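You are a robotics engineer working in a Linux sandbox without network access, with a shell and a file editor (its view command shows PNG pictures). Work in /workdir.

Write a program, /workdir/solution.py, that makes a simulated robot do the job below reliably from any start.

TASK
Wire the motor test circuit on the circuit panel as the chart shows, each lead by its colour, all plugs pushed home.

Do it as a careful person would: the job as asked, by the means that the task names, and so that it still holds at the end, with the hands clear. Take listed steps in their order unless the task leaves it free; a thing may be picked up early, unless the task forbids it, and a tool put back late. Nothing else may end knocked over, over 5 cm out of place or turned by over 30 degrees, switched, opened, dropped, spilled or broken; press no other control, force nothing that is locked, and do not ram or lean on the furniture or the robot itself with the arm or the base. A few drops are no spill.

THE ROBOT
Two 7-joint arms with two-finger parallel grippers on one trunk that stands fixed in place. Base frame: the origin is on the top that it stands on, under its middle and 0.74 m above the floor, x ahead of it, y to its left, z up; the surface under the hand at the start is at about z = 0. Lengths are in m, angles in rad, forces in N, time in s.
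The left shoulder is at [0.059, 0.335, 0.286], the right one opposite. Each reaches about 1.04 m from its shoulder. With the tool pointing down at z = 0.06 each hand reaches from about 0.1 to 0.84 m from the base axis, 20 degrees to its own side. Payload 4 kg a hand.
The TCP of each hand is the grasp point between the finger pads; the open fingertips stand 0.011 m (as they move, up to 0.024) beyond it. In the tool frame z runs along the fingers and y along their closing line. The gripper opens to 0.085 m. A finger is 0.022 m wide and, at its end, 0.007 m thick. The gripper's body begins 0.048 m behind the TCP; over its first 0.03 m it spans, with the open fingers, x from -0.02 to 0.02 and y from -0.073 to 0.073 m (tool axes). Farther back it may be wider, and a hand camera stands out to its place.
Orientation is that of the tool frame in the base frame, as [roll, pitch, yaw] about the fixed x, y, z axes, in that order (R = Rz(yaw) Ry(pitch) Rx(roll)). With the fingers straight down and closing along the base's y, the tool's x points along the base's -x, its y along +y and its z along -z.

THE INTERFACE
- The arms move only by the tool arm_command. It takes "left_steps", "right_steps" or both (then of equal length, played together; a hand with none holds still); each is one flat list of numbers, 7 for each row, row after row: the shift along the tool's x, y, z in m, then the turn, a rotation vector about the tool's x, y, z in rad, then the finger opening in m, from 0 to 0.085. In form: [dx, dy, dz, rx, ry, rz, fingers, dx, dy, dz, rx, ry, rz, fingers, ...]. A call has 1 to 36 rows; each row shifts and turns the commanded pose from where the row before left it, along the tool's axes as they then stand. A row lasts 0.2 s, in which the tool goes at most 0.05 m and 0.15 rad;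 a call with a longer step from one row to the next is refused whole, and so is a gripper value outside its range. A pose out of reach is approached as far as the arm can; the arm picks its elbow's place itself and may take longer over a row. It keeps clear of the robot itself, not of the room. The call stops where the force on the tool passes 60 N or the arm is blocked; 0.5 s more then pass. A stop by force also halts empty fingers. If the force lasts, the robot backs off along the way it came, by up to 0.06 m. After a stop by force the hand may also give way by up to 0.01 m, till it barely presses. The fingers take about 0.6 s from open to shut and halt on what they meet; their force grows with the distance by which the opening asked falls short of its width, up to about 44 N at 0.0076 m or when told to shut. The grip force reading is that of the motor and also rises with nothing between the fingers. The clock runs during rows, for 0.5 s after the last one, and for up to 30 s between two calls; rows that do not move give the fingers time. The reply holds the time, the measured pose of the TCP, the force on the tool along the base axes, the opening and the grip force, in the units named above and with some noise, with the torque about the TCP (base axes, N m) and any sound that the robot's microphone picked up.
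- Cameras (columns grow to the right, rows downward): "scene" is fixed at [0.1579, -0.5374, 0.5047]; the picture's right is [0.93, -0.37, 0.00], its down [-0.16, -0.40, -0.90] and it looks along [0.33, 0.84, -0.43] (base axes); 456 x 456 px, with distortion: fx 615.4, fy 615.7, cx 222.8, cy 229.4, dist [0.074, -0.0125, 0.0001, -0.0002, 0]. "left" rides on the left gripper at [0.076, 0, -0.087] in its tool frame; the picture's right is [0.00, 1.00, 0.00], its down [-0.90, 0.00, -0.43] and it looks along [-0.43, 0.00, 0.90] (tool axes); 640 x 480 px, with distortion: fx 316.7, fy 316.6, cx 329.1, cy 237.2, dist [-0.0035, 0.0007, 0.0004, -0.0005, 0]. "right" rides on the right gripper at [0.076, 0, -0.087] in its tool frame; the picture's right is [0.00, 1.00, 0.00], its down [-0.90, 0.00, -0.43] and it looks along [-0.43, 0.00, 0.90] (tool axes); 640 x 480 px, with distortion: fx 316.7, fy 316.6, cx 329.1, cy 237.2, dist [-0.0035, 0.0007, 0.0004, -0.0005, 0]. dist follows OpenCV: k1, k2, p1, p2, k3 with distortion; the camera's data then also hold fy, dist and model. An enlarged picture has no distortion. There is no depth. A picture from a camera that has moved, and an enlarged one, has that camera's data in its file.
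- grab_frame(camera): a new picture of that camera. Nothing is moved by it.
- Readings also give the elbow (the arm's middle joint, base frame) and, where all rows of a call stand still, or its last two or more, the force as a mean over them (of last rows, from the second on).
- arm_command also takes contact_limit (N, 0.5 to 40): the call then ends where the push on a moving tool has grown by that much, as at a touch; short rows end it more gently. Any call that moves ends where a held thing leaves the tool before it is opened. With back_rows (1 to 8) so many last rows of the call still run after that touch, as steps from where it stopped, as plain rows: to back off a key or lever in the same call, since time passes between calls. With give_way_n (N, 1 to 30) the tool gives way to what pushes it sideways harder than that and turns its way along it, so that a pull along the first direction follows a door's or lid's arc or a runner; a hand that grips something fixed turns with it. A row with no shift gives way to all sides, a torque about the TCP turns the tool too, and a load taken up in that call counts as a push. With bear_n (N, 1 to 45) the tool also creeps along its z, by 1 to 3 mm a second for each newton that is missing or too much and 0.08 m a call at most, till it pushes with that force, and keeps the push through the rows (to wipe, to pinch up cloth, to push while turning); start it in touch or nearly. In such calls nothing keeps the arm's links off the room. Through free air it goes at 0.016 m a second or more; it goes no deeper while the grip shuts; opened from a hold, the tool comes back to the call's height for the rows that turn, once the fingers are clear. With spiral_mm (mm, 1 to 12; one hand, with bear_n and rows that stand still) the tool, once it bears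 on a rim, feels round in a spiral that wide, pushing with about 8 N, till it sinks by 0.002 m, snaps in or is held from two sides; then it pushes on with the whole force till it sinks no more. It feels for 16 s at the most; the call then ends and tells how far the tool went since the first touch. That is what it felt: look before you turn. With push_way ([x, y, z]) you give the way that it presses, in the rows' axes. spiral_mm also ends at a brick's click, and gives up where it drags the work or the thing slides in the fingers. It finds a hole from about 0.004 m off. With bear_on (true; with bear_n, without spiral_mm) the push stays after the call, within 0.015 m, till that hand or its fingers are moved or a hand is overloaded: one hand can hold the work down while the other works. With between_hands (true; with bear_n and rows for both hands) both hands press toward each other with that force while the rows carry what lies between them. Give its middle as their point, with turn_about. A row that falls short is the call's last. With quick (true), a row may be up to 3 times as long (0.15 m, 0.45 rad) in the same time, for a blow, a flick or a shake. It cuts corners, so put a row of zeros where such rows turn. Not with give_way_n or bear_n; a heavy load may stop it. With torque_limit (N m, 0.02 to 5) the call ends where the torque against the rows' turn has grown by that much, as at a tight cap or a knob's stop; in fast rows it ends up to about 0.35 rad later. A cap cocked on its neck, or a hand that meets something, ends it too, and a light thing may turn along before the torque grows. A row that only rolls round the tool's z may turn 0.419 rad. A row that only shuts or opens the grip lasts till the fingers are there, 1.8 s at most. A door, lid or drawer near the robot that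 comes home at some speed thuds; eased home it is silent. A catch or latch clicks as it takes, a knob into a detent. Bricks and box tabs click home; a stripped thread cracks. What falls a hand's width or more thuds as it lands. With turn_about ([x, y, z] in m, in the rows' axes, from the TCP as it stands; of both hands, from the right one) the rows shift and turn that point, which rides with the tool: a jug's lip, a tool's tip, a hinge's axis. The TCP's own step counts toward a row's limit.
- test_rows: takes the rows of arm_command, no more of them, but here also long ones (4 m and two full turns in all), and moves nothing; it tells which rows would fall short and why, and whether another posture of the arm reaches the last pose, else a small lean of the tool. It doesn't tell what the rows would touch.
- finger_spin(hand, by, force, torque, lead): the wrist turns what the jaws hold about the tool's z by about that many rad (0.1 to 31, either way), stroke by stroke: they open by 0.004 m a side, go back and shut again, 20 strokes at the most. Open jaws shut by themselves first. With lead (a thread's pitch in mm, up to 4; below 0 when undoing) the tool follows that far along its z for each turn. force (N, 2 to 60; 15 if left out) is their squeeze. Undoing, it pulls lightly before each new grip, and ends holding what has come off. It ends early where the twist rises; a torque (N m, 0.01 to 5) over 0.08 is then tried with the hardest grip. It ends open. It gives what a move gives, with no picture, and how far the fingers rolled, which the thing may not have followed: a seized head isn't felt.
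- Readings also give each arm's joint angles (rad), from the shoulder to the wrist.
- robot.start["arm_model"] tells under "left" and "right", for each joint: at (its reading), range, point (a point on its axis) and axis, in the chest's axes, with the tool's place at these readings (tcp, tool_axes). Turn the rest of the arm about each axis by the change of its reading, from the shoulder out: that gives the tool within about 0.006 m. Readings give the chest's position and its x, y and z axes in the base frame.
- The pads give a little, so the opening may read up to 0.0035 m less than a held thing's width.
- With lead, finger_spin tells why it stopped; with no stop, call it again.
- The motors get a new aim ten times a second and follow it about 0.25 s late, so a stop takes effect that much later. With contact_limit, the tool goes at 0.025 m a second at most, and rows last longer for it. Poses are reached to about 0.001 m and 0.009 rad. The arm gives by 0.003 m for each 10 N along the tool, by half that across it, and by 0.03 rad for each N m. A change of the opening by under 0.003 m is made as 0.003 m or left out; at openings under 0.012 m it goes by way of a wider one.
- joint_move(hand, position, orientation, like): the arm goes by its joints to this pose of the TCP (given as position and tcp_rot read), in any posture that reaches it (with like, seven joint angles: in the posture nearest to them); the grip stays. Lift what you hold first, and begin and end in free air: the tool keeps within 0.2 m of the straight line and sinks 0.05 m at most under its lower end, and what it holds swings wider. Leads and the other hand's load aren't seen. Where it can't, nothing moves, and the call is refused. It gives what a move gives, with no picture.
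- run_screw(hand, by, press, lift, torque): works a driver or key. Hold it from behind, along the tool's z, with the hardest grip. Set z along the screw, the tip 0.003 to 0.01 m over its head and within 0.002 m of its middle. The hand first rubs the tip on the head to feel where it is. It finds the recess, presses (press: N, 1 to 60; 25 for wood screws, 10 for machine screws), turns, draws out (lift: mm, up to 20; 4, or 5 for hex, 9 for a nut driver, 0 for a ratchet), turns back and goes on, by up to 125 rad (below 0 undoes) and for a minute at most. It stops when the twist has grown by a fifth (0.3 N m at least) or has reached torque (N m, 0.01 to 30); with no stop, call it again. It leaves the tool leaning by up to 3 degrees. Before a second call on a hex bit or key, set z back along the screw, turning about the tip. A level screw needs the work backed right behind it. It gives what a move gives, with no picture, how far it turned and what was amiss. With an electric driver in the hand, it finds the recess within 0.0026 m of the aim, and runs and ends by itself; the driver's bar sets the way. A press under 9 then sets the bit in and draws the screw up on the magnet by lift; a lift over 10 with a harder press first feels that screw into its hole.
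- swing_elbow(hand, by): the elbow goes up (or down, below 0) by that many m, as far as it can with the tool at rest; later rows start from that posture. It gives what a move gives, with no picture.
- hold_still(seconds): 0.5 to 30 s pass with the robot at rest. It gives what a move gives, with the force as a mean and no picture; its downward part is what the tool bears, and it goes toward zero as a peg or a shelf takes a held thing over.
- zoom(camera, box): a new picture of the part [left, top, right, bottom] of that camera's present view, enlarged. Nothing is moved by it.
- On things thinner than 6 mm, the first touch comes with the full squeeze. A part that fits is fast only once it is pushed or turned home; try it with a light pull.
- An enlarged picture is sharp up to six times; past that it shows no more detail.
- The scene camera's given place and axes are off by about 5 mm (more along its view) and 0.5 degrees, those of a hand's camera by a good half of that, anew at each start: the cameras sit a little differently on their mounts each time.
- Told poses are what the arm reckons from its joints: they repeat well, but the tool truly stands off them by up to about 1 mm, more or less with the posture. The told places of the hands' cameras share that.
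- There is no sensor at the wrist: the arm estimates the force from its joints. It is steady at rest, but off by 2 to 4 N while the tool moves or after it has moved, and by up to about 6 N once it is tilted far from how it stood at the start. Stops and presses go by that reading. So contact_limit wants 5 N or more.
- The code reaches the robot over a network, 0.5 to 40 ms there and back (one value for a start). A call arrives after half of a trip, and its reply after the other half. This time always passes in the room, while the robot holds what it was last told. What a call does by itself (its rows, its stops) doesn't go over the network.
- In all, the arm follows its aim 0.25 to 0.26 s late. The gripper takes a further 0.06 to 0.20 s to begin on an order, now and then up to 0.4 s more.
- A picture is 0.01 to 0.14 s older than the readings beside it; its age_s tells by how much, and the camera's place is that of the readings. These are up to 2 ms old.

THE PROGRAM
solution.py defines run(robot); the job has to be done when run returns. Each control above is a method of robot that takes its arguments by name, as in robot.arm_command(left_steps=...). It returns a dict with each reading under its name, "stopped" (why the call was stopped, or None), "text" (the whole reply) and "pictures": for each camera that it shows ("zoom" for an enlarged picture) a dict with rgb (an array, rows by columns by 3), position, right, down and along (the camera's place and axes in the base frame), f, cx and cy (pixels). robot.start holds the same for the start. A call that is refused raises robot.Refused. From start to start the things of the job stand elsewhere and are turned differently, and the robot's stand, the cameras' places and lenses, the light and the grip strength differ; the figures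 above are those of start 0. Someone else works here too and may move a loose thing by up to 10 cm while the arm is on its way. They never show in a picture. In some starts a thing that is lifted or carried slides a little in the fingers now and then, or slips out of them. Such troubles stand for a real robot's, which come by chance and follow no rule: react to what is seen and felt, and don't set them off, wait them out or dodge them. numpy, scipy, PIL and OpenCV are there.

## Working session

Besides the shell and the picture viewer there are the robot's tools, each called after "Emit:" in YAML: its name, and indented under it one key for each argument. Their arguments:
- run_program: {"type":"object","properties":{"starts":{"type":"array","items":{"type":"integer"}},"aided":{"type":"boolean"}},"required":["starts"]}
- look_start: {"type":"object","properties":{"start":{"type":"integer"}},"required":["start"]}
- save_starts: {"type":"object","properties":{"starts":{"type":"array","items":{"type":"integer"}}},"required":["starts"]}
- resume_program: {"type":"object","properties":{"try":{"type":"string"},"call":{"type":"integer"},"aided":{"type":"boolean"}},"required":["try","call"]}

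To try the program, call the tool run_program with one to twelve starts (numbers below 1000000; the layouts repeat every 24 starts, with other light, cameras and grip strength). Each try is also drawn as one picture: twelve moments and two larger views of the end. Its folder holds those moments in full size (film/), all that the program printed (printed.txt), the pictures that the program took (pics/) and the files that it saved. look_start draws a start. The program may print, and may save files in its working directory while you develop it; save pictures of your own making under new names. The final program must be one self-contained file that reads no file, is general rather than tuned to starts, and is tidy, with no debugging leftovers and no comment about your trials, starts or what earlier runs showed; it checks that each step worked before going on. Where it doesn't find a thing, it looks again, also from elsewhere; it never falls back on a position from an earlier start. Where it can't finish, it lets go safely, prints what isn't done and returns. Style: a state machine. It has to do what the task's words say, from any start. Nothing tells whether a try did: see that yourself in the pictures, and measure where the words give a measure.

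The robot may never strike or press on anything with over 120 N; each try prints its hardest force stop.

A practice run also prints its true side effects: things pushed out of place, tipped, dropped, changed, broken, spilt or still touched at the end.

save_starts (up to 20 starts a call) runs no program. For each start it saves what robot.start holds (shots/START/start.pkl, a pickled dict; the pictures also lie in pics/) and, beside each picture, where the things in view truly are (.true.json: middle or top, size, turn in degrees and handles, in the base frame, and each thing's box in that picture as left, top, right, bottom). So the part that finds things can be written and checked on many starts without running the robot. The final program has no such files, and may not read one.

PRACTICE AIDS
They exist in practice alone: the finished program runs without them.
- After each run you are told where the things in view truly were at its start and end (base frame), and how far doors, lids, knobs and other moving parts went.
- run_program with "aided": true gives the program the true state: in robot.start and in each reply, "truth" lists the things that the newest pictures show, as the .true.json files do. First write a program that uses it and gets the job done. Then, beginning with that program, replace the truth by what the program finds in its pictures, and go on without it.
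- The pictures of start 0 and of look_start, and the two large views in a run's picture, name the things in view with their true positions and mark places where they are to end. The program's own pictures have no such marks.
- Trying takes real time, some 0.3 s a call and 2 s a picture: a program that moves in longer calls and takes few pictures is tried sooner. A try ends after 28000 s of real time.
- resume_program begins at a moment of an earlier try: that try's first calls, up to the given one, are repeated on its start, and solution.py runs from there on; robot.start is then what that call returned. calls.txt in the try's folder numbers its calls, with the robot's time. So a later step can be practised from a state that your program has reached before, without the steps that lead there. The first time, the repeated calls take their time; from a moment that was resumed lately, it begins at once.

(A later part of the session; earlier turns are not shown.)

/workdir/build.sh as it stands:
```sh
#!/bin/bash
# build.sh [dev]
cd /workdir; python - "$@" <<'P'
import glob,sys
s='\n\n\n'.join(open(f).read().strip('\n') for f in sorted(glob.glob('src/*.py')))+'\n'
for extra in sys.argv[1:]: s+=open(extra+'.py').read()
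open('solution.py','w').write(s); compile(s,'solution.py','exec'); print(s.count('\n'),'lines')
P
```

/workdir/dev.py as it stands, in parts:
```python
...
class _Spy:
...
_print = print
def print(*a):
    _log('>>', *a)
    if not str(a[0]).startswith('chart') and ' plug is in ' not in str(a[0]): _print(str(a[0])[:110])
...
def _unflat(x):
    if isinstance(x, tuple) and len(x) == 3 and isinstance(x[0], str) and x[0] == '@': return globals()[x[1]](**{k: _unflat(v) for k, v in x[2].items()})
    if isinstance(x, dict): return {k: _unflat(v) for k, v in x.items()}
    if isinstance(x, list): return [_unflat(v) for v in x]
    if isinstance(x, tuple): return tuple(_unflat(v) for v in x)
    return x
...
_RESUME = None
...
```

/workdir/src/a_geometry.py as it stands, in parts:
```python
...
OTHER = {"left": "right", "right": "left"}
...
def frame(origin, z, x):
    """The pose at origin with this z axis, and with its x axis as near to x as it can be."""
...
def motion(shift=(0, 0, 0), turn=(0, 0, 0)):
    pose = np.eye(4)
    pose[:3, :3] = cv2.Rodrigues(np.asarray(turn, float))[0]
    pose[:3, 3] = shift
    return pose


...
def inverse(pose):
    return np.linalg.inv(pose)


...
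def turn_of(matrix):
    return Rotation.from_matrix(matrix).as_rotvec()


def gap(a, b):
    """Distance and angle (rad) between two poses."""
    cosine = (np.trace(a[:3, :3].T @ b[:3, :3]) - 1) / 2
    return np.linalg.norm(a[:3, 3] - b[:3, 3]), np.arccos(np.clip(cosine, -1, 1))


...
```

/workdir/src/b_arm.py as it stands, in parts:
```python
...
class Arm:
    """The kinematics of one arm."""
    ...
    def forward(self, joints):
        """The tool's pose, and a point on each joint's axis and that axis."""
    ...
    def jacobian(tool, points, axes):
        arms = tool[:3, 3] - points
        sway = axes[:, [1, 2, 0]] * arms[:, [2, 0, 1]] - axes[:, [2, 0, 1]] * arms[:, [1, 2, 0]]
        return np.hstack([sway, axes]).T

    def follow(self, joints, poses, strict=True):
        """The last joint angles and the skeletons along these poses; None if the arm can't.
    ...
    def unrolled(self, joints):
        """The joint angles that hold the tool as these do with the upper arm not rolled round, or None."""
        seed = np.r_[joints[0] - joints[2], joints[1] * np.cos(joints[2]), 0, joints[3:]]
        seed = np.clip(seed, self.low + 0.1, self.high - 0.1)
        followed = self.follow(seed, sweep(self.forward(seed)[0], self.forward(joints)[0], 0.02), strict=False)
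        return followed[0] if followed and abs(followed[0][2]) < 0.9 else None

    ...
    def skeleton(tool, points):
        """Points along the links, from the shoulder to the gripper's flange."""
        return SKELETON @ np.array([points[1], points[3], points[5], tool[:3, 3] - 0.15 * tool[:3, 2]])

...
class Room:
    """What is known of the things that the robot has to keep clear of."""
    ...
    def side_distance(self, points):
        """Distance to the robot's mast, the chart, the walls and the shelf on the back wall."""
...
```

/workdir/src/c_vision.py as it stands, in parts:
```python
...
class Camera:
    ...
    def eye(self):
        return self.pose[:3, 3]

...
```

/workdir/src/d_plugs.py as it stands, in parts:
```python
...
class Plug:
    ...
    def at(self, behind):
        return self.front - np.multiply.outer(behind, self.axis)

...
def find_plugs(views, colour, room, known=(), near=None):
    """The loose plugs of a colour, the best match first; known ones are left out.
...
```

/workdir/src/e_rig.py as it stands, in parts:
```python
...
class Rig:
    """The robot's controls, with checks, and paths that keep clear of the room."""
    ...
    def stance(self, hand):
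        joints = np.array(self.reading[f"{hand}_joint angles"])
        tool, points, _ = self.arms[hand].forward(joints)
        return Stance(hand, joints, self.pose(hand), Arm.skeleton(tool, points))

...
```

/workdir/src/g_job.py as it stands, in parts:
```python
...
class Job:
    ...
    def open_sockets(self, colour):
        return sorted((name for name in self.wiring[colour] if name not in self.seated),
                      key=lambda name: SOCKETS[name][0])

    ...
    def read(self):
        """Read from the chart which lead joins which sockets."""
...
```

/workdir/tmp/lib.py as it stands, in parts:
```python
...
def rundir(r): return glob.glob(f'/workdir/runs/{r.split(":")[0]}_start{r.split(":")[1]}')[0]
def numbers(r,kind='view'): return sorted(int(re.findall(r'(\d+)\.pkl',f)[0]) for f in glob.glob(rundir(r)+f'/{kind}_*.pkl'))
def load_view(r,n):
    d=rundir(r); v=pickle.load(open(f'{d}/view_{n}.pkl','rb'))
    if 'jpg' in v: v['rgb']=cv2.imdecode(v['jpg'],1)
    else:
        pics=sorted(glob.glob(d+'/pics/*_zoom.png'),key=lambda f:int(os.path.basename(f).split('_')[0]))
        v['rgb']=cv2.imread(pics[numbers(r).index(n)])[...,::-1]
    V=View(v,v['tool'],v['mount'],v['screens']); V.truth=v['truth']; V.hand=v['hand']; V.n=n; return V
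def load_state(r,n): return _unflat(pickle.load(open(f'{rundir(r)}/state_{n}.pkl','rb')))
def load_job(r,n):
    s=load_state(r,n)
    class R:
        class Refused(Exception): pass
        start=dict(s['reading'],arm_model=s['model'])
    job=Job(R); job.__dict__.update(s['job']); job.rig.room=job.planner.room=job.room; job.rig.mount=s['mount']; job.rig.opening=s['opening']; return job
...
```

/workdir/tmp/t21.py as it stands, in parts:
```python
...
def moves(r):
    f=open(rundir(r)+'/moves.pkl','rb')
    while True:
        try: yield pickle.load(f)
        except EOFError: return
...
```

View /workdir/runs/024_start47/film.png

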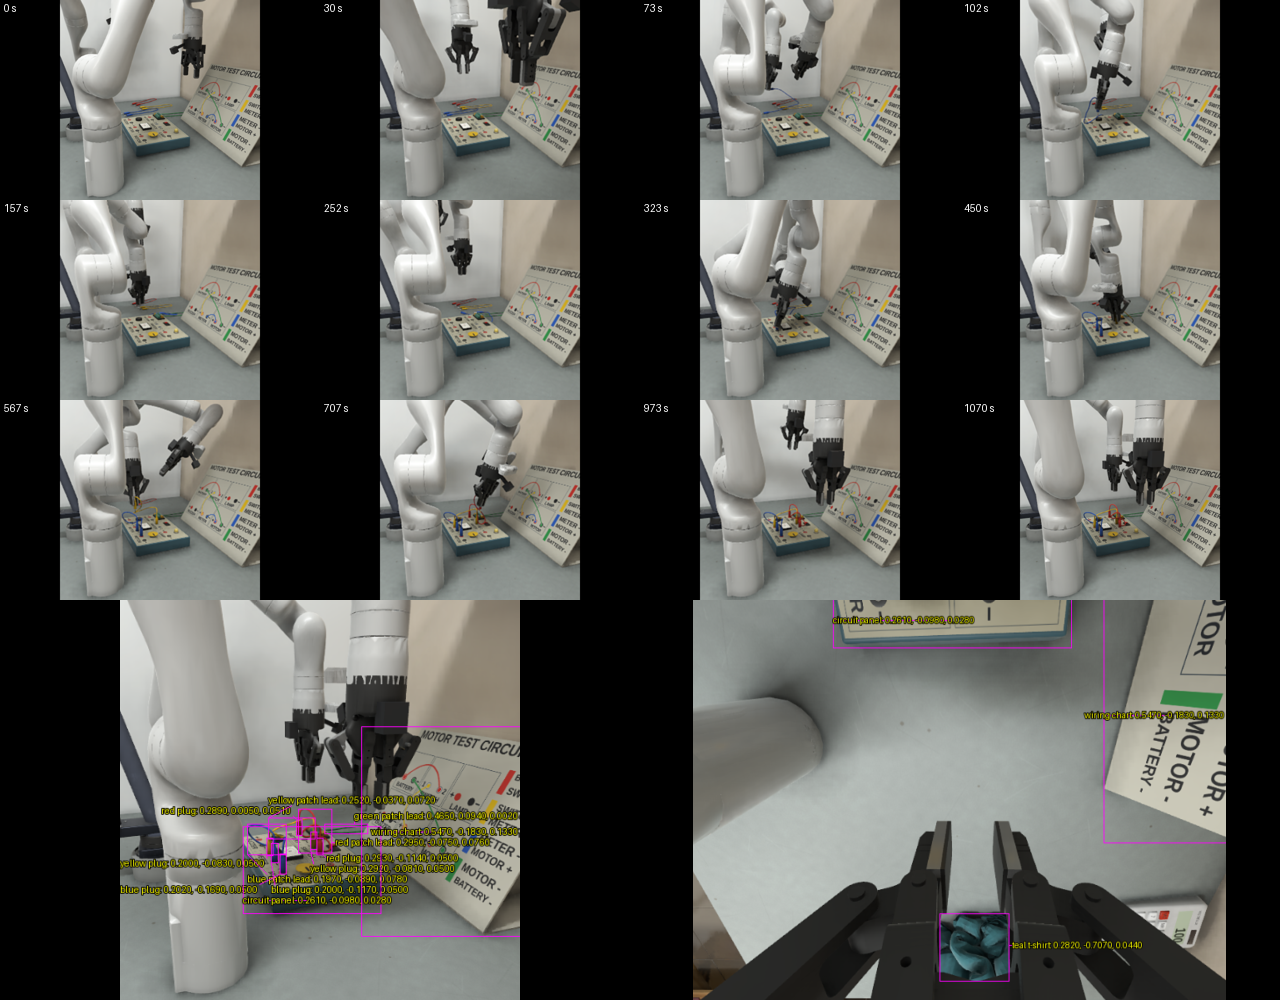

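```bash
cd /workdir; cat > tmp/t41.py <<'E'
exec(open('/workdir/tmp/lib.py').read())
rows=[]
for r in sys.argv[1:]:
    job=load_job(r,numbers(r,'state')[-1]); rig=job.rig; room=job.room
    f=open(rundir(r)+'/moves.pkl','rb')
    while True:
        try: m=pickle.load(f)
        except EOFError: break
        n,hand,j0,p0,poses,j1,stop,oj=m
        arm=rig.arms[hand]
        fo=arm.follow(j0,list(poses),strict=False)
        if not fo: continue
        sk=Arm.skeleton(*arm.forward(j1)[:2]); e=np.linalg.norm(sk[7]-fo[1][-1][7])
        rows.append(e)
        if e>0.015 and (not stop or 'blocked' in stop):
            sko=Arm.skeleton(*rig.arms[OTHER[hand]].forward(oj)[:2])
            print(r,n,hand,len(poses),'err %.0f'%(e*1000),'j0',j0.round(1),'pred',fo[0].round(1),'real',j1.round(1),'side %.0f %.0f'%(1000*room.side_distance(fo[1][-1][7:8])[0],1000*room.side_distance(sk[7:8])[0]),'other %.0f'%(1000*cdist(fo[1].reshape(-1,3),sko).min()))
print(np.percentile(rows,[50,90,95,99,100])*1000,len(rows))
E
python tmp/t41.py 024:47 024:37 021:23 021:22 2>&1 | cut -c1-220 | tail -50
```

```text
024:47 357 left 18 err 40 j0 [-2.6 -0.7 -2.8  1.5 -0.9  1.6  0.2] pred [-1.8 -0.3 -2.1  1.5 -0.1  1.6 -2. ] real [-1.7 -0.4 -1.9  1.5 -0.2  1.6 -1.8] side 185 149 other 273
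024:47 421 left 19 err 36 j0 [-1.7 -0.4 -2.   1.5 -0.1  1.6 -1.9] pred [-1.9 -0.7 -2.   2.1 -1.   0.9 -2.8] real [-1.8 -0.8 -1.9  2.1 -1.1  1.  -2.7] side 159 142 other 197
024:47 432 left 15 err 20 j0 [-1.7 -0.5 -1.8  2.  -0.7  1.1 -3. ] pred [-1.8 -0.4 -2.1  1.5 -0.1  1.6 -1.9] real [-1.7 -0.4 -2.   1.5 -0.2  1.6 -1.9] side 178 160 other 216
024:47 454 left 15 err 36 j0 [-2.4 -0.3 -2.5  1.6 -0.2  1.2 -1.7] pred [-1.6 -0.2 -2.9  1.4  0.1  1.3 -2.9] real [-1.2 -0.2 -2.4  1.4 -0.   1.3 -2.8] side 195 193 other 214
024:47 456 right 40 err 26 j0 [-0.1  0.4 -0.8  2.1 -1.1  0.1 -2.7] pred [-1.8  0.5 -0.7  2.1 -0.2  1.3  2.7] real [-1.7  0.5 -0.5  2.1 -0.3  1.3  2.8] side 347 324 other 212
024:47 492 left 19 err 38 j0 [-1.7 -0.4 -2.   1.5 -0.1  1.6 -1.9] pred [-1.8 -0.7 -2.   2.2 -1.   0.9 -2.7] real [-1.8 -0.8 -1.8  2.2 -1.1  1.  -2.7] side 144 127 other 412
024:47 519 left 7 err 41 j0 [-1.7 -0.5 -1.8  2.  -0.7  1.1 -2.9] pred [-1.9 -0.2 -1.6  1.6 -0.4  1.6 -2.8] real [-1.9 -0.3 -1.5  1.6 -0.4  1.7 -2.7] side 215 205 other 247
024:37 67 left 10 err 22 j0 [-0.7  0.4  0.4  2.4 -0.8  1.3 -1.5] pred [-0.1  0.3  0.3  1.4  0.1  1.6 -2.8] real [ 0.1  0.3  0.5  1.4  0.   1.6 -2.7] side 209 190 other 221
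024:37 182 left 8 err 16 j0 [-0.3  0.1 -0.2  2.1  0.   0.9 -1.5] pred [-0.7  0.4 -0.1  2.2 -0.4  0.7 -0.8] real [-0.8  0.5 -0.3  2.2 -0.3  0.6 -0.9] side 276 274 other 249
021:23 11 right 13 err 19 j0 [ 1.3 -0.   0.   2.2  0.2  0.9 -1.4] pred [ 1.1 -0.9  0.8  2.   0.7  1.9 -0.3] real [ 1.1 -0.9  0.8  2.   0.7  1.8 -0.3] side 450 456 other 360
021:23 56 left 8 err 30 j0 [-1.7 -0.4 -1.9  2.5 -1.5  1.2 -1.2] pred [-2.3 -0.8 -2.2  2.1 -1.3  1.8 -0.5] real [-2.4 -0.8 -2.3  2.1 -1.3  1.7 -0.5] side 204 220 other 240
021:23 66 left 12 err 22 j0 [-2.7 -0.6 -2.8  2.1 -1.2  1.4 -0.6] pred [-2.  -0.3 -2.6  1.5  0.   1.6 -2.1] real [-1.9 -0.3 -2.3  1.5 -0.   1.6 -2. ] side 225 204 other 256
021:23 71 left 17 err 24 j0 [-1.9 -0.3 -2.3  1.5 -0.   1.6 -2. ] pred [-1.7 -0.4 -2.8  2.3 -0.3  0.6 -1. ] real [-1.6 -0.4 -2.6  2.3 -0.4  0.6 -0.9] side 171 150 other 381
021:23 73 left 12 err 16 j0 [-1.6 -0.4 -2.6  2.3 -0.4  0.6 -0.9] pred [-1.7 -0.5 -2.8  2.3 -0.6  0.4 -0.7] real [-1.6 -0.5 -2.7  2.3 -0.7  0.4 -0.6] side 129 115 other 385
021:23 77 left 15 err 26 j0 [-1.3 -0.3 -2.3  2.2 -0.3  0.8 -1. ] pred [-2.8 -0.8 -2.8  1.8 -0.8  1.7  1.7] real [-2.7 -0.8 -2.6  1.8 -0.8  1.7  1.7] side 241 262 other 394
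021:23 101 left 11 err 29 j0 [-2.4 -0.5 -2.7  2.4 -1.6  1.1 -2. ] pred [-2.8 -0.5 -2.5  1.2 -0.4  1.9 -2.9] real [-2.7 -0.6 -2.2  1.2 -0.5  1.9 -2.8] side 206 232 other 263
021:23 105 left 11 err 69 j0 [-2.7 -0.6 -2.2  1.2 -0.5  1.9 -2.8] pred [-2.3 -0.6 -2.3  2.1 -0.6  0.9 -2.8] real [-2.1 -0.7 -2.   2.1 -0.8  1.  -2.6] side 254 224 other 298
021:23 155 left 11 err 24 j0 [-2.4 -0.1 -2.4  2.  -0.6  1.1 -1.2] pred [-2.7 -0.7 -2.6  2.4 -1.3  1.5 -1.2] real [-2.6 -0.7 -2.4  2.4 -1.3  1.6 -1.2] side 241 263 other 260
021:23 167 left 14 err 28 j0 [-2.9 -0.7 -2.8  2.4 -1.3  1.4 -1.2] pred [-2.2 -0.2 -2.8  1.5  0.1  1.6 -2.2] real [-2.  -0.3 -2.5  1.5  0.   1.6 -2.1] side 207 219 other 174
021:23 173 left 39 err 27 j0 [-2.  -0.3 -2.5  1.5  0.   1.6 -2.1] pred [-2.8 -0.3 -2.9  2.3  0.   0.6  2.5] real [-2.6 -0.4 -2.6  2.3 -0.1  0.6  2.6] side 181 207 other 225
021:23 201 left 12 err 113 j0 [-2.7 -0.6 -2.2  2.4 -1.3  1.5 -0.1] pred [-1.7 -0.4 -2.   1.4 -0.2  1.6 -1.9] real [-1.6 -0.7 -1.5  1.4 -0.4  1.8 -1.6] side 163 90 other 231
021:23 202 right 16 err 22 j0 [1.9 0.4 0.8 2.2 0.2 0.5 1.9] pred [ 0.4  0.5  0.2  2.2 -1.4  1.   2.5] real [ 0.3  0.5  0.   2.2 -1.3  0.9  2.5] side 103 97 other 169
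021:23 225 left 6 err 29 j0 [-2.6 -0.6 -2.5  1.5 -0.7  1.7  1.7] pred [-2.7 -0.9 -2.7  1.7 -1.1  1.6  1.8] real [-2.6 -0.9 -2.6  1.7 -1.2  1.7  1.8] side 262 240 other 272
021:23 235 left 19 err 27 j0 [-2.8 -0.8 -2.8  1.7 -1.1  1.6  1.8] pred [-2.6 -0.3 -2.9  1.3 -0.1  1.7  2.9] real [-2.5 -0.4 -2.6  1.3 -0.1  1.7  3. ] side 196 222 other 271
021:23 278 left 9 err 44 j0 [-2.9 -0.7 -2.8  2.  -1.2  1.3 -2.1] pred [-2.8 -0.5 -2.5  1.2 -0.4  1.9 -2.9] real [-2.7 -0.6 -2.2  1.2 -0.5  1.9 -2.8] side 197 236 other 297
021:23 370 left 7 err 22 j0 [-2.  -0.8 -2.8  1.4  0.2  1.5 -2.5] pred [-2.2 -0.3 -2.8  1.5  0.1  1.6 -2.2] real [-2.  -0.3 -2.5  1.5  0.   1.6 -2.1] side 211 221 other 383
021:23 381 left 9 err 25 j0 [-2.  -0.6 -2.6  1.7 -0.   1.2 -2.2] pred [-2.6 -0.3 -2.8  1.9 -0.4  1.4 -1.1] real [-2.4 -0.4 -2.6  1.9 -0.4  1.4 -1. ] side 203 227 other 341
021:23 417 left 12 err 16 j0 [-2.1 -0.4 -2.6  2.3 -0.4  0.5 -1.7] pred [-2.2 -0.5 -2.8  2.4 -0.6  0.3 -1.5] real [-2.2 -0.5 -2.7  2.4 -0.7  0.3 -1.4] side 239 224 other 207
021:23 443 left 10 err 18 j0 [-1.1 -0.  -2.1  1.8  0.3  1.5 -2.6] pred [-1.8 -0.4 -2.3  2.3 -0.6  0.6 -1.5] real [-1.9 -0.4 -2.4  2.3 -0.5  0.6 -1.6] side 171 189 other 196
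021:23 471 left 10 err 17 j0 [-1.1 -0.  -2.1  1.8  0.3  1.5 -2.7] pred [-1.8 -0.4 -2.3  2.3 -0.6  0.6 -1.5] real [-1.9 -0.4 -2.4  2.3 -0.5  0.6 -1.6] side 171 187 other 196
021:23 515 left 12 err 18 j0 [-1.9 -0.4 -2.4  2.3 -0.5  0.6 -1.6] pred [-2.3 -0.5 -2.8  2.4 -1.   0.3 -1. ] real [-2.2 -0.5 -2.7  2.4 -1.   0.4 -1. ] side 259 243 other 208
021:23 516 left 5 err 34 j0 [-2.2 -0.5 -2.7  2.4 -1.   0.4 -1. ] pred [-2.3 -0.6 -2.8  2.4 -1.2  0.3 -0.8] real [-2.2 -0.6 -2.6  2.4 -1.3  0.4 -0.7] side 261 231 other 238
021:23 584 left 10 err 20 j0 [-1.  -0.1 -2.   1.8  0.3  1.5 -2.6] pred [-1.8 -0.4 -2.3  2.3 -0.6  0.6 -1.5] real [-1.9 -0.4 -2.4  2.3 -0.5  0.6 -1.6] side 169 188 other 196
021:23 724 left 10 err 18 j0 [-1.1 -0.1 -2.1  1.8  0.3  1.5 -2.6] pred [-1.8 -0.4 -2.3  2.3 -0.6  0.6 -1.5] real [-1.9 -0.4 -2.4  2.3 -0.5  0.6 -1.6] side 172 188 other 196
021:23 766 left 10 err 17 j0 [-1.  -0.  -2.   1.8  0.3  1.4 -2.6] pred [-1.8 -0.4 -2.3  2.3 -0.6  0.6 -1.5] real [-1.9 -0.4 -2.4  2.3 -0.5  0.6 -1.6] side 170 186 other 196
021:23 1018 left 10 err 20 j0 [-1.  -0.1 -2.   1.8  0.3  1.5 -2.6] pred [-1.8 -0.4 -2.3  2.3 -0.6  0.6 -1.5] real [-1.9 -0.4 -2.4  2.3 -0.5  0.6 -1.6] side 169 188 other 195
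021:23 1144 left 5 err 29 j0 [-1.9 -0.4 -2.7  2.   0.1  1.1 -2.4] pred [-1.9 -0.5 -2.8  1.8  0.2  1.  -2.1] real [-1.8 -0.5 -2.6  1.8  0.1  1.  -2. ] side 174 144 other 342
021:23 1153 right 11 err 16 j0 [ 2.9 -0.3  2.2  2.2 -0.7  0.4  1.5] pred [ 2.5  0.5  2.9  2.1 -0.1  1.5  2. ] real [ 2.4  0.5  2.9  2.1 -0.1  1.5  2.1] side 139 125 other 230
021:23 1156 left 12 err 35 j0 [-2.2 -0.5 -2.7  2.1 -0.5  0.7 -1.1] pred [-2.4 -0.6 -2.8  2.1 -0.8  0.6 -0.8] real [-2.3 -0.6 -2.6  2.1 -0.9  0.7 -0.6] side 264 246 other 422
021:23 1161 right 12 err 28 j0 [ 2.4  0.5  2.9  2.1 -0.1  1.5  2.1] pred [ 1.8  0.3  1.3  2.2 -1.4  0.7  1.7] real [ 1.8  0.4  1.4  2.2 -1.4  0.8  1.7] side 163 137 other 225
021:23 1175 left 35 err 23 j0 [-2.2 -0.3 -2.6  2.  -0.9  1.1 -0.8] pred [-0.6 -0.4 -1.7  2.5  0.5 -0.1  1.5] real [-0.7 -0.4 -1.7  2.5 -0.1 -0.1  2. ] side 173 183 other 161
021:22 93 right 7 err 27 j0 [ 1.2  0.7 -0.   1.9  0.5 -0.3 -0.2] pred [-0.2  0.6 -1.4  2.   0.8  0.5 -0.1] real [-0.1  0.5 -1.4  2.   0.6  0.4  0. ] side 110 132 other 262
021:22 106 left 14 err 21 j0 [-0.7  0.3  0.2  1.7 -0.4  1.2  1. ] pred [-0.4 -0.6 -0.6  1.9 -0.4  1.5 -0.1] real [-0.5 -0.7 -0.6  1.9 -0.5  1.5 -0.1] side 189 172 other 282
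021:22 221 left 12 err 18 j0 [ 2.4 -0.3  2.7  1.3  0.3  1.7 -2.9] pred [ 1.9 -0.5  2.8  2.1  0.3  0.6 -2.1] real [ 1.8 -0.5  2.7  2.1  0.4  0.6 -2.2] side 286 275 other 199
021:22 263 right 5 err 29 j0 [ 1.1  0.7 -0.1  1.9  0.4 -0.3 -0. ] pred [ 0.7  1.  -0.9  1.1  0.6  0.6  0.2] real [ 0.8  0.9 -0.7  1.1  0.3  0.6  0.3] side 129 130 other 226
021:22 384 left 29 err 29 j0 [ 1.3 -0.   2.6  1.7 -0.3  1.4  1.3] pred [ 2.  -0.7  2.2  2.   0.7  1.   2.7] real [ 1.9 -0.7  2.1  2.   0.7  1.   2.7] side 232 208 other 200
021:22 391 left 38 err 34 j0 [ 1.8 -0.7  2.   2.   0.6  1.2  2.8] pred [ 2.4 -0.3  3.   2.  -0.2  1.  -0.9] real [ 2.1 -0.3  2.6  2.  -0.1  1.  -1. ] side 280 307 other 200
021:22 403 left 12 err 23 j0 [ 2.  -0.2  2.6  1.9 -0.1  1.2 -1. ] pred [ 1.8 -0.3  2.8  2.3 -0.7  1.2 -1.4] real [ 1.7 -0.3  2.6  2.3 -0.6  1.1 -1.5] side 345 331 other 237
021:22 448 left 42 err 20 j0 [ 2.3 -0.8  2.4  2.1 -0.4  1.  -2.5] pred [ 2.5 -1.2  1.1  1.9  0.8  1.8  0.6] real [ 2.4 -1.2  1.1  1.9  0.8  1.8  0.7] side 225 223 other 175
[  2.204   9.095  17.746  35.358 113.293] 1155
```

```bash
cd /workdir; python tmp/t41.py 024:47 2>&1 | cut -c1-220 | head -12; grep -n "joint_move" runs/024_start47/calls.txt | cut -c1-400 | head; grep -c unroll runs/02[234]*/log.txt; grep unroll runs/02[234]*/log.txt | cut -c1-200 | head -20
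```

```text
024:47 11 right 13 err 33 j0 [ 0.3  0.  -1.   2.2  0.2  0.9 -1.4] pred [ 0.2 -0.3  0.9  2.   0.2  1.4  0.6] real [ 0.3 -0.4  0.9  2.   0.3  1.4  0.5] side 303 325 other 266
024:47 25 right 12 err 15 j0 [ 1.4 -0.3  0.5  2.2  0.7  0.8  1.8] pred [ 1.3  0.4  1.   2.  -1.2  1.   2.4] real [ 1.2  0.4  0.9  2.  -1.2  1.   2.4] side 202 215 other 318
024:47 48 left 8 err 33 j0 [ 0.1  0.1 -0.2  2.  -0.3  1.  -1.8] pred [ 0.   0.5 -0.4  2.3 -1.2  0.9 -0.6] real [-0.1  0.6 -0.6  2.3 -1.2  0.8 -0.7] side 110 79 other 248
024:47 62 right 12 err 34 j0 [ 1.3  0.3  0.8  2.2 -1.2  0.8  2. ] pred [ 1.6  0.6  0.6  1.9 -0.6  0.7  1.6] real [ 1.7  0.7  0.8  1.9 -0.7  0.7  1.7] side 112 80 other 168
024:47 120 left 39 err 44 j0 [-2.6 -0.4 -2.4  1.8 -0.6  1.5  2.1] pred [-2.4 -1.  -2.2  2.4 -1.4  1.9 -1.5] real [-2.5 -0.9 -2.3  2.4 -1.4  1.8 -1.6] side 209 222 other 238
024:47 133 left 17 err 27 j0 [-2.9 -0.8 -2.8  2.4 -1.4  1.4 -1.6] pred [-2.2 -0.2 -2.8  1.5  0.1  1.6 -2.2] real [-2.  -0.3 -2.5  1.5  0.   1.6 -2.1] side 201 223 other 246
024:47 138 left 13 err 35 j0 [-2.  -0.3 -2.5  1.5  0.   1.6 -2.1] pred [-2.  -0.5 -2.5  2.1 -0.4  0.9 -2.8] real [-1.8 -0.6 -2.3  2.1 -0.6  0.9 -2.7] side 181 152 other 413
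024:47 162 left 7 err 21 j0 [-2.3 -0.2 -2.5  2.  -0.7  1.  -1.3] pred [-2.4 -0.5 -2.7  2.4 -1.6  1.3 -0.9] real [-2.3 -0.5 -2.6  2.4 -1.6  1.3 -0.9] side 261 264 other 246
024:47 173 left 12 err 26 j0 [-2.3 -0.5 -2.6  2.4 -1.6  1.3 -0.9] pred [-1.9 -0.3 -2.4  1.5  0.   1.6 -2.1] real [-1.8 -0.3 -2.2  1.5 -0.1  1.6 -2. ] side 214 190 other 258
024:47 206 left 49 err 33 j0 [-1.9 -0.  -2.5  2.4 -1.4  0.4 -2.1] pred [-2.7 -0.3 -3.   1.4 -0.   1.7  2.9] real [-2.5 -0.4 -2.6  1.3 -0.1  1.7  3. ] side 183 215 other 205
024:47 212 left 43 err 17 j0 [-2.5 -0.4 -2.6  1.3 -0.1  1.7  3. ] pred [-1.8 -0.9 -1.7  2.2 -1.   1.1 -0.9] real [-1.8 -0.9 -1.7  2.2 -1.   1.1 -0.9] side 139 143 other 211
024:47 237 left 5 err 29 j0 [-2.2 -0.6 -2.8  1.4  0.3  1.5 -2.3] pred [-2.3 -0.2 -2.8  1.5  0.1  1.6 -2.2] real [-2.  -0.3 -2.5  1.5  0.   1.6 -2.1] side 200 223 other 363
runs/022_start13/log.txt:0
runs/023_start13/log.txt:0
runs/024_start37/log.txt:0
runs/024_start47/log.txt:1
runs/024_start47/log.txt:   unroll left [-1.6 -0.3 -2.4  1.8 -0.3  1.1  0.9] [-1.6 -0.3 -2.4  1.8 -0.3  1.1  0.9]
```

```bash
cd /workdir; export OMP_NUM_THREADS=1 OPENBLAS_NUM_THREADS=1; cat > tmp/t42.py <<'E'
exec(open('/workdir/tmp/lib.py').read())
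D=[]
for d in sorted(glob.glob('/workdir/runs/*/moves.pkl')):
    r=':'.join(re.findall(r'runs/(\d+)_start(\d+)',d)[0])
    try: s=pickle.load(open(f"{rundir(r)}/state_{numbers(r,'state')[-1]}.pkl",'rb'))
    except Exception as e: continue
    x,_,z=np.array(s['reading']['chest axes']); chest=frame(s['reading']['chest position'],z,x)
    arms={h:Arm(s['model'][h],chest) for h in OTHER}
    f=open(d,'rb')
    while True:
        try: m=pickle.load(f)
        except EOFError: break
        if len(m)<8 or m[6]: continue
        n,hand,j0,p0,poses,j1,stop,oj=m
        if gap(arms[hand].forward(j1)[0],poses[-1])[0]>0.008: continue
        D.append((r,n,hand,j0,p0,poses,j1,oj,s['model'],chest))
print(len(D)); pickle.dump(D,open('/workdir/tmp/moves_all.pkl','wb'))
print(arms['left'].low,arms['left'].high)
E
python tmp/t42.py
```

```text
3878
[-3.054 -2.199 -3.054  0.035 -3.054 -2.042 -3.054] [3.054 2.199 3.054 2.531 3.054 2.042 3.054]
```

```bash
cd /workdir; export OMP_NUM_THREADS=1 OPENBLAS_NUM_THREADS=1; cat > tmp/t43.py <<'E'
exec(open('/workdir/tmp/lib.py').read())
D=pickle.load(open('/workdir/tmp/moves_all.pkl','rb'))
out=[]
for r,n,hand,j0,p0,poses,j1,oj,model,chest in D:
    arm=Arm(model[hand],chest); oarm=Arm(model[OTHER[hand]],chest)
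    q=j0; Q=[j0]; N=[]; SK=[]; ok=True; last=None
    for p in poses:
        fo=arm.follow(q,[p],strict=False)
        if not fo:
            arm.low=arm.low-1; arm.high=arm.high+1; fo=arm.follow(q,[p],strict=False)
            if not fo: ok=False; break
        q=fo[0]; t,pt,ax=arm.forward(q); v=np.linalg.svd(arm.jacobian(t,pt,ax))[2][-1]
        if last is not None and v@last<0: v=-v
        last=v; Q.append(q); N.append(v); SK.append(fo[1][-1])
    if not ok: continue
    sk=Arm.skeleton(*arm.forward(j1)[:2])
    out.append(dict(r=r,n=n,hand=hand,Q=np.array(Q),N=np.array(N),SK=np.array(SK),d=(j1-q)@last,e=np.linalg.norm(sk[7]-SK[-1][7]),osk=Arm.skeleton(*oarm.forward(oj)[:2]),j1=j1))
pickle.dump(out,open('/workdir/tmp/moves_feat.pkl','wb'))
E
python tmp/t43.py; cat > tmp/t44.py <<'E'
import pickle,numpy as np
np.set_printoptions(precision=3,suppress=True,linewidth=200)
D=pickle.load(open('/workdir/tmp/moves_feat.pkl','rb'))
hi=np.array([3.054,2.199,3.054,2.531,3.054,2.042,3.054]); lo=np.array([-3.054,-2.199,-3.054,0.035,-3.054,-2.042,-3.054])
def feats(m):
    Q,N=m['Q'],m['N']; dq=np.diff(Q,axis=0); q=Q[1:]
    f={}
    f['w']=(N*dq).sum(0)
    f['q']=(N*q).sum(0)
    f['1']=N.sum(0)*(1 if m['hand']=='left' else 0)
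    f['1r']=N.sum(0)*(0 if m['hand']=='left' else 1)
    f['lim']=(N*(np.maximum(q-(hi-0.5),0)-np.maximum(lo+0.5-q,0))).sum(0)
    f['wlim']=(N*dq*(np.maximum(q-(hi-0.7),0)+np.maximum(lo+0.7-q,0))).sum(0)
    f['lag']=((N*np.roll(dq,1,0))[1:]).sum(0)[:1]*0+((N[1:]*dq[:-1]).sum())
    f['cur']=np.array([(N*dq).sum()])
    return f
F=[feats(m) for m in D]; d=np.array([m['d'] for m in D]); e=np.array([m['e'] for m in D])
print(len(d),np.percentile(abs(d),[50,90,99]),np.percentile(e,[50,90,99]))
for keys in (['w'],['q'],['1','1r'],['lim'],['wlim'],['cur'],['lag'],['w','q','lim'],['w','q','lim','1','1r','wlim']):
    X=np.array([np.concatenate([f[k] for k in keys]) for f in F]); w=np.ones(len(d))
    for _ in range(20):
        c=np.linalg.lstsq(X*w[:,None],d*w,rcond=None)[0]; r=d-X@c; w=1/np.sqrt(np.maximum(abs(r),0.02))
    print(keys,np.percentile(abs(r),[50,90,99]),c)
E
python tmp/t44.py
```

```text
3878 [0.016 0.106 0.47 ] [0.002 0.01  0.058]
['w'] [0.015 0.091 0.453] [-0.35  -0.33  -0.356 -0.607 -0.372 -0.383 -0.366]
['q'] [0.017 0.103 0.448] [-0.001  0.    -0.     0.007 -0.003  0.    -0.001]
['1', '1r'] [0.017 0.106 0.466] [-0.001  0.     0.001 -0.006 -0.001  0.    -0.001 -0.    -0.002  0.001 -0.034  0.    -0.    -0.   ]
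['lim'] [0.018 0.097 0.384] [-0.208 -0.042 -0.128  0.084 -0.1   -0.064 -0.108]
['wlim'] [0.017 0.106 0.454] [-0.295 -0.986 -0.719  0.753  0.517 -0.518 -0.255]
['cur'] [0.015 0.092 0.458] [-0.364]
['lag'] [0.015 0.092 0.455] [-0.198]
['w', 'q', 'lim'] [0.016 0.082 0.349] [-0.342 -0.322 -0.35  -0.625 -0.368 -0.389 -0.364 -0.    -0.002  0.     0.001 -0.    -0.    -0.    -0.2    0.285 -0.125  0.038 -0.102 -0.035 -0.096]
['w', 'q', 'lim', '1', '1r', 'wlim'] [0.016 0.077 0.344] [-0.325 -0.283 -0.327 -0.774 -0.35  -0.315 -0.34  -0.    -0.001 -0.    -0.013 -0.002 -0.003 -0.    -0.185  0.931 -0.121  0.042 -0.095 -0.03  -0.094 -0.001  0.001  0.     0.051  0.001  0.004  0.
 -0.    -0.001  0.001 -0.01   0.001  0.006  0.001  0.401  7.201 -0.219  1.373  1.014 -0.819  0.117]
```

```bash
cd /workdir; export OMP_NUM_THREADS=1 OPENBLAS_NUM_THREADS=1; cat > tmp/t45.py <<'E'
exec(open('/workdir/tmp/lib.py').read())
D=pickle.load(open('/workdir/tmp/moves_all.pkl','rb'))
def follow(arm,joints,p0,poses,sub=1,lam=1e-5,k=0,zone=0.5,its=2):
    tool,points,axes=arm.forward(joints); prev=p0
    for pose in poses:
        subs=[pose] if sub==1 else [prev@motion((inverse(prev)@pose)[:3,3]*s/sub,turn_of((inverse(prev)@pose)[:3,:3])*s/sub) for s in range(1,sub+1)]
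        prev=pose
        for p in subs:
            for it in range(its+2*(pose is poses[-1] and p is subs[-1])):
                error=np.concatenate([p[:3,3]-tool[:3,3],cv2.Rodrigues(p[:3,:3]@tool[:3,:3].T)[0].ravel()])
                J=arm.jacobian(tool,points,axes)
                push=-k/sub*(np.maximum(joints-arm.high+zone,0)-np.maximum(arm.low+zone-joints,0))*(it==0)
                joints=joints+push+J.T@np.linalg.solve(J@J.T+lam*np.eye(6),error-J@push)
                tool,points,axes=arm.forward(joints)
    return joints,points[3]
sel=D[::3]
arms=[Arm(m[8][m[2]],m[9]) for m in sel]
real=[a.forward(m[6])[1][3] for a,m in zip(arms,sel)]
for kw in eval(sys.argv[1]):
    e=np.array([np.linalg.norm(follow(a,m[3],m[4],list(m[5]),**kw)[1]-r) for a,m,r in zip(arms,sel,real)])*1000
    print(kw,np.percentile(e,[50,75,90,95,99]).round(1),(e>20).mean().round(3),flush=True)
E
python tmp/t45.py "[{},dict(sub=2),dict(sub=4),dict(sub=2,k=0.12),dict(sub=2,k=0.3,zone=0.35),dict(sub=2,k=0.6,zone=0.25)]" & python tmp/t45.py "[dict(sub=2,lam=1e-3,its=4),dict(sub=2,lam=4e-3,its=6),dict(sub=2,k=0.05,zone=0.8),dict(sub=2,k=0.25,zone=0.5)]"; wait
```

```text
{} [ 1.9  3.6 10.5 23.1 58.2] 0.062
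{'sub': 2} [ 1.9  3.3  8.6 20.8 55.5] 0.053
{'sub': 2, 'lam': 0.001, 'its': 4} [ 1.9  3.3  8.3 20.7 55.3] 0.051
{'sub': 4} [ 1.9  3.4  8.2 19.8 53.1] 0.049
{'sub': 2, 'lam': 0.004, 'its': 6} [ 1.9  3.3  8.5 19.7 54.5] 0.049
{'sub': 2, 'k': 0.12} [ 2.   3.6  9.5 19.4 48.9] 0.049
{'sub': 2, 'k': 0.05, 'zone': 0.8} [ 2.4  5.  11.4 19.4 45.9] 0.048
{'sub': 2, 'k': 0.3, 'zone': 0.35} [ 2.   3.6  9.5 20.6 49.3] 0.053
{'sub': 2, 'k': 0.25, 'zone': 0.5} [ 2.2  4.2 10.2 20.4 47.5] 0.052
{'sub': 2, 'k': 0.6, 'zone': 0.25} [ 2.   3.6  9.6 21.3 49.1] 0.055
```

```bash
cd /workdir; sed -n 1,24p runs/024_start47/calls.txt | cut -c1-160; cat tmp/mkresume.py; cat expA.py | head -30; cat tmp/ed.py
```

```text
1 1.5 s arm_command
2 3.0 s arm_command
3 3.0 s zoom
4 3.2 s zoom
5 7.2 s arm_command
6 7.2 s zoom
7 10.9 s arm_command
8 10.9 s zoom
9 14.7 s arm_command
10 14.7 s zoom
11 18.4 s arm_command
12 22.3 s arm_command
13 22.3 s zoom
14 25.9 s arm_command
15 25.9 s zoom
16 29.6 s arm_command
17 29.6 s zoom
18 33.1 s arm_command
19 33.1 s zoom
20 37.9 s arm_command
21 44.1 s arm_command
22 44.1 s zoom
23 49.2 s arm_command
24 52.7 s arm_command
import sys,base64,glob
out=[]
for a in sys.argv[1:]:
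    r,s,n=a.split(':'); d=glob.glob(f'/workdir/runs/{r}_start{s}')[0]
    out.append(base64.b64encode(open(f'{d}/state_{n}.pkl','rb').read()))
open('/workdir/resume.py','w').write('_RESUME = %r\n' % out)

def _tp(job, colour):
    job.rig.look('left', job.held.moved(job.rig.pose('right')).ends, 0.025)
    return [(t['centre'], t['tilt']) for t in _truth['t'] if t['name'] == colour + ' plug' and t['centre'][2] > 0.04]
def _say(self):
    rig = self.rig
    _print('%.1f' % (self.held_height * 1000), rig.force('right'), rig.reading['right_wrist_torque'], _tp(self, 'yellow'), rig.snapped, (rig.reading['stopped'] or '')[:70])
def _ins(self):
    rig, hand = self.rig, self.holder
    self.held = Plug(np.array([3.3, 0, 38.3]) * MM, np.array([np.sin(np.radians(15)), 0, np.cos(np.radians(15))]))
    _say(self)
    for n in (12, 16, 20, 24):
        rig.command(hand, [np.zeros(6)] * 8, push_way=self.held.axis.tolist(), bear_n=n, give_way_n=2); _say(self)
        if rig.snapped: break
    for i in range(3):
        rig.command(hand, [(*(-0.004 * self.held.axis), 0, 0, 0), np.zeros(6)]); _say(self)
    raise SystemExit
_ins.__name__ = 'insert'; Job.insert = _ins
_run0 = run
def run(robot):
    try: _run0(robot)
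    except SystemExit: pass
def edit(f,*pairs):
    f=__import__('glob').glob('/workdir/src/'+f+'*')[0] if len(f)==1 else f
    s=open(f).read()
    for a,b in zip(pairs[::2],pairs[1::2]):
        if isinstance(a,tuple):
            i=s.index(a[0]); j=s.index(a[1],i) if a[1] else len(s); s=s[:i]+b+s[j:]
        else:
            assert s.count(a)==1,(f,a,s.count(a)); s=s.replace(a,b)
    open(f,'w').write(s)
```

```bash
cd /workdir; cp -r src tmp/src_v5; cat > expA.py <<'E'

def run(robot):
    s = _unflat(_pickle.loads(__import__('base64').b64decode(_RESUME[0])))
    spy = _Spy(robot); spy.start = {**s['reading'], **robot.start, 'arm_model': s['model']}
    rig = Rig(spy, Room()); hand = 'left'; arm = rig.arms[hand]
    q = rig.stance(hand).joints; j = arm.unrolled(q); _print(q, j, rig.reading['left_position'], rig.reading['left_tcp_rot'])
    for d in (0, 0.01, 0.04):
        try:
            r = robot.joint_move(hand=hand, position=(np.array(rig.reading['left_position']) + [0, 0, d]).tolist(), orientation=rig.reading['left_tcp_rot'], like=j.tolist())
            _print(d, r['left_joint angles'], r['t']); break
        except robot.Refused as e: _print(d, e)
E
python tmp/mkresume.py 024:47:18; ./build.sh dev resume expA
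```

```text
2436 lines
```

Emit:
resume_program:
  try: "runs/024_start47"
  call: 17

```text
start 47: the program ran to its end; ended at 37 s after 3 calls; force stops 0; side effects: none; picture: runs/025_start47/film.png
truly, at the start (base frame, m): red patch lead middle [0.403, 0.389, 0.002]; red plug middle [0.3, 0.349, 0.006], turned -60.0 degrees; red plug middle [0.317, 0.32, 0.006], turned -60.0 degrees; yellow patch lead middle [0.436, 0.254, 0.002]; yellow plug middle [0.326, 0.263, 0.006], turned -86.0 degrees; yellow plug middle [0.328, 0.229, 0.006], turned -85.0 degrees; blue patch lead middle [0.33, 0.199, 0.002]; blue plug middle [0.219, 0.192, 0.006], turned -78.0 degrees; blue plug middle [0.227, 0.159, 0.006], turned -78.0 degrees; green patch lead middle [0.469, 0.096, 0.002]; green plug middle [0.361, 0.122, 0.006], turned -95.0 degrees; green plug middle [0.359, 0.088, 0.006], turned -95.0 degrees; wiring chart middle [0.547, -0.183, 0.133], turned -91.0 degrees; circuit panel middle [0.261, -0.098, 0.028], turned -88.0 degrees
truly, at the end (base frame, m): red patch lead middle [0.403, 0.389, 0.002]; red plug middle [0.3, 0.349, 0.006], turned -60.0 degrees; red plug middle [0.317, 0.32, 0.006], turned -60.0 degrees; yellow patch lead middle [0.436, 0.254, 0.002]; yellow plug middle [0.326, 0.263, 0.006], turned -86.0 degrees; yellow plug middle [0.328, 0.229, 0.006], turned -85.0 degrees; blue patch lead middle [0.33, 0.199, 0.002]; blue plug middle [0.219, 0.192, 0.006], turned -78.0 degrees; blue plug middle [0.227, 0.159, 0.006], turned -78.0 degrees; green patch lead middle [0.469, 0.096, 0.002]; green plug middle [0.361, 0.122, 0.006], turned -95.0 degrees; green plug middle [0.359, 0.088, 0.006], turned -95.0 degrees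; circuit panel middle [0.261, -0.098, 0.028], turned -88.0 degrees; teal t-shirt middle [0.282, -0.707, 0.044], its own corners (two of the hem, then the upper outer ends) [[0.274, -0.613, 0.004], [0.301, -0.717, 0.002], [0.153, -0.626, 0.012], [0.342, -0.638, 0.001]], the middle of its top edge [0.25, -0.818, 0.004], 12% lying open; wiring chart middle [0.547, -0.183, 0.133], turned -91.0 degrees
[-1.553 -0.267 -2.354  1.772 -0.335  1.08   0.88 ] [ 0.996  0.198 -0.032  1.789 -0.087  1.019  0.58 ] [0.2523, -0.0361, 0.2663] [-3.14, -0.163, -1.566]
0 it found no way there; nothing moved
0.01 it found no way there; nothing moved
0.04 [0.918, 0.166, -0.124, 1.695, -0.066, 1.14, 0.553] 36.7
```

```bash
cd /workdir; export OMP_NUM_THREADS=1 OPENBLAS_NUM_THREADS=1; sed -n 1,75p src/a_geometry.py; cat > tmp/t46.py <<'E'
exec(open('/workdir/tmp/lib.py').read())
PLUG_MATCH=0.2
for r in sys.argv[1:]:
    S=numbers(r,'state'); V=numbers(r)
    for n in S:
        s=load_state(r,n)
        if s['state']!='approach': continue
        vs=[load_view(r,k) for k in V if k<=n][-2:] if 0 else [load_view(r,k) for k in [k for k in V if k<=n][-2:]]
        if vs[0].hand==vs[1].hand: continue
        job=load_job(r,n); T=[t for v in vs for t in v.truth or []]
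        for c in job.wiring:
            if not job.open_sockets(c): continue
            for p in find_plugs(vs,c,job.room,job.standing):
                d=min([np.linalg.norm(p.at(0.0095)-t['centre']) for t in T if t['name']==c+' plug']+[1])
                if p.match<0.36 or d>0.008: print(r,n,c,'m %.2f'%p.match,'d %.0f'%(d*1000),p.middle,flush=True)
E
(timeout 500 python tmp/t46.py 024:47 021:13 021:22 > tmp/o1.txt &  timeout 500 python tmp/t46.py 024:37 021:21 021:17 021:16 > tmp/o2.txt; wait); cat tmp/o1.txt tmp/o2.txt | wc -l;  cat tmp/o1.txt tmp/o2.txt | awk '{z=$NF; sub("]","",z); if (z=="") z=$(NF-1); if (z+0<0.015) print}' | head -50
```

```text
"""Wire the motor test circuit as the chart shows.

A plug lies flat but has to go in upright, so one hand picks it up by the front of
its sleeve, and the other takes it over from behind and pushes it into its socket.
"""
import contextlib
import functools
import heapq
import itertools
from dataclasses import dataclass, field

import cv2
import numpy as np
from scipy.optimize import least_squares
from scipy.spatial.distance import cdist
from scipy.spatial.transform import Rotation

MM = 0.001
UP = np.array([0.0, 0.0, 1.0])
OTHER = {"left": "right", "right": "left"}

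# The panel, in its own axes: x to its right, y to its far edge, z up from the table.
PANEL_HALF = np.array([0.136, 0.099])
FACE = 0.040
PARTS = ("BATTERY", "SWITCH", "LAMP", "BUZZER", "METER", "MOTOR")
SOCKETS = {
    f"{part} {('12' if part == 'SWITCH' else '+-')[pole]}": np.array(
        [0.0861 * (index % 3 - 1) + 0.034 * (pole - 0.5), (0.031, -0.061)[index // 3], FACE])
    for index, part in enumerate(PARTS) for pole in (0, 1)}
COLLAR = 0.0075
# Middle and half size of the part that belongs to each pair of sockets.
PART_PLACES = MM * np.array([(-86, 68, 30, 17), (0, 68, 16, 10), (86, 68, 8, 8),
                             (-86, -24, 13, 13), (0, -24, 27, 18), (86, -24, 17, 17)])

# The chart is a leaning card with a drawing of the panel; its origin is under its middle.
CHART_WIDTH, CHART_LENGTH, CHART_SLOPE = 0.42, 0.30, np.radians(62)
DRAWING_MIDDLE, DRAWING_SCALE = np.array([-0.0592, 0.1442, 0]), 1.106

PIN, PLUG_BODY, SLEEVE = 0.016, 0.035, 0.011
FINGERTIP = 0.024


class Trouble(Exception):
    """A step did not work."""


# ---------------------------------------------------------------- geometry

def unit(vector):
    return vector / np.linalg.norm(vector, axis=-1, keepdims=True)


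def heading(degrees, down=0.0):
    """The direction with this azimuth that points so many degrees downward."""
    a, b = np.radians(degrees), np.radians(down)
    return np.array([np.cos(a) * np.cos(b), np.sin(a) * np.cos(b), -np.sin(b)])


def azimuth(vector):
    return np.degrees(np.arctan2(vector[1], vector[0]))


def angle_between(a, b):
    return np.degrees(np.arccos(np.clip(unit(a) @ unit(b), -1, 1)))


def rotate(vector, axis, degrees):
    return Rotation.from_rotvec(np.radians(degrees) * axis).apply(vector)


def across(vector, axis):
    """The direction at right angles to axis that is nearest to vector."""
    return unit(vector - axis * (axis @ vector) + 1e-9)


51
024:47 81 blue m 0.29 d 21 [0.414 0.139 0.006]
024:47 210 green m 0.31 d 12 [0.363 0.1   0.006]
024:47 326 green m 0.35 d 1 [0.352 0.101 0.005]
021:13 263 yellow m 0.37 d 69 [0.436 0.308 0.006]
021:13 263 yellow m 0.23 d 83 [0.409 0.279 0.006]
021:13 381 yellow m 0.20 d 27 [0.268 0.575 0.005]
021:13 381 green m 0.08 d 3 [0.267 0.566 0.006]
021:13 407 green m 0.07 d 3 [0.267 0.566 0.006]
021:13 427 green m 0.08 d 3 [0.267 0.567 0.006]
021:13 450 green m 0.07 d 3 [0.267 0.567 0.005]
021:13 473 green m 0.07 d 3 [0.267 0.566 0.006]
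021:13 490 yellow m 0.00 d 40 [0.264 0.547 0.006]
021:13 490 green m 0.08 d 3 [0.267 0.566 0.006]
021:13 513 yellow m 0.01 d 40 [0.264 0.547 0.005]
021:13 513 green m 0.08 d 3 [0.267 0.566 0.006]
021:22 255 green m 0.14 d 5 [0.36  0.515 0.005]
024:37 177 blue m 0.34 d 8 [0.345 0.36  0.006]
021:21 99 blue m 0.30 d 9 [0.279 0.328 0.006]
021:21 351 green m 0.32 d 4 [0.336 0.355 0.005]
021:21 556 blue m 0.40 d 116 [ 0.201 -0.022  0.005]
021:21 640 red m 0.03 d 144 [0.377 0.023 0.006]
021:21 640 blue m 0.40 d 114 [ 0.2   -0.021  0.005]
021:17 228 red m 0.05 d 119 [0.413 0.28  0.006]
021:16 132 green m 0.38 d 29 [0.214 0.323 0.006]
```

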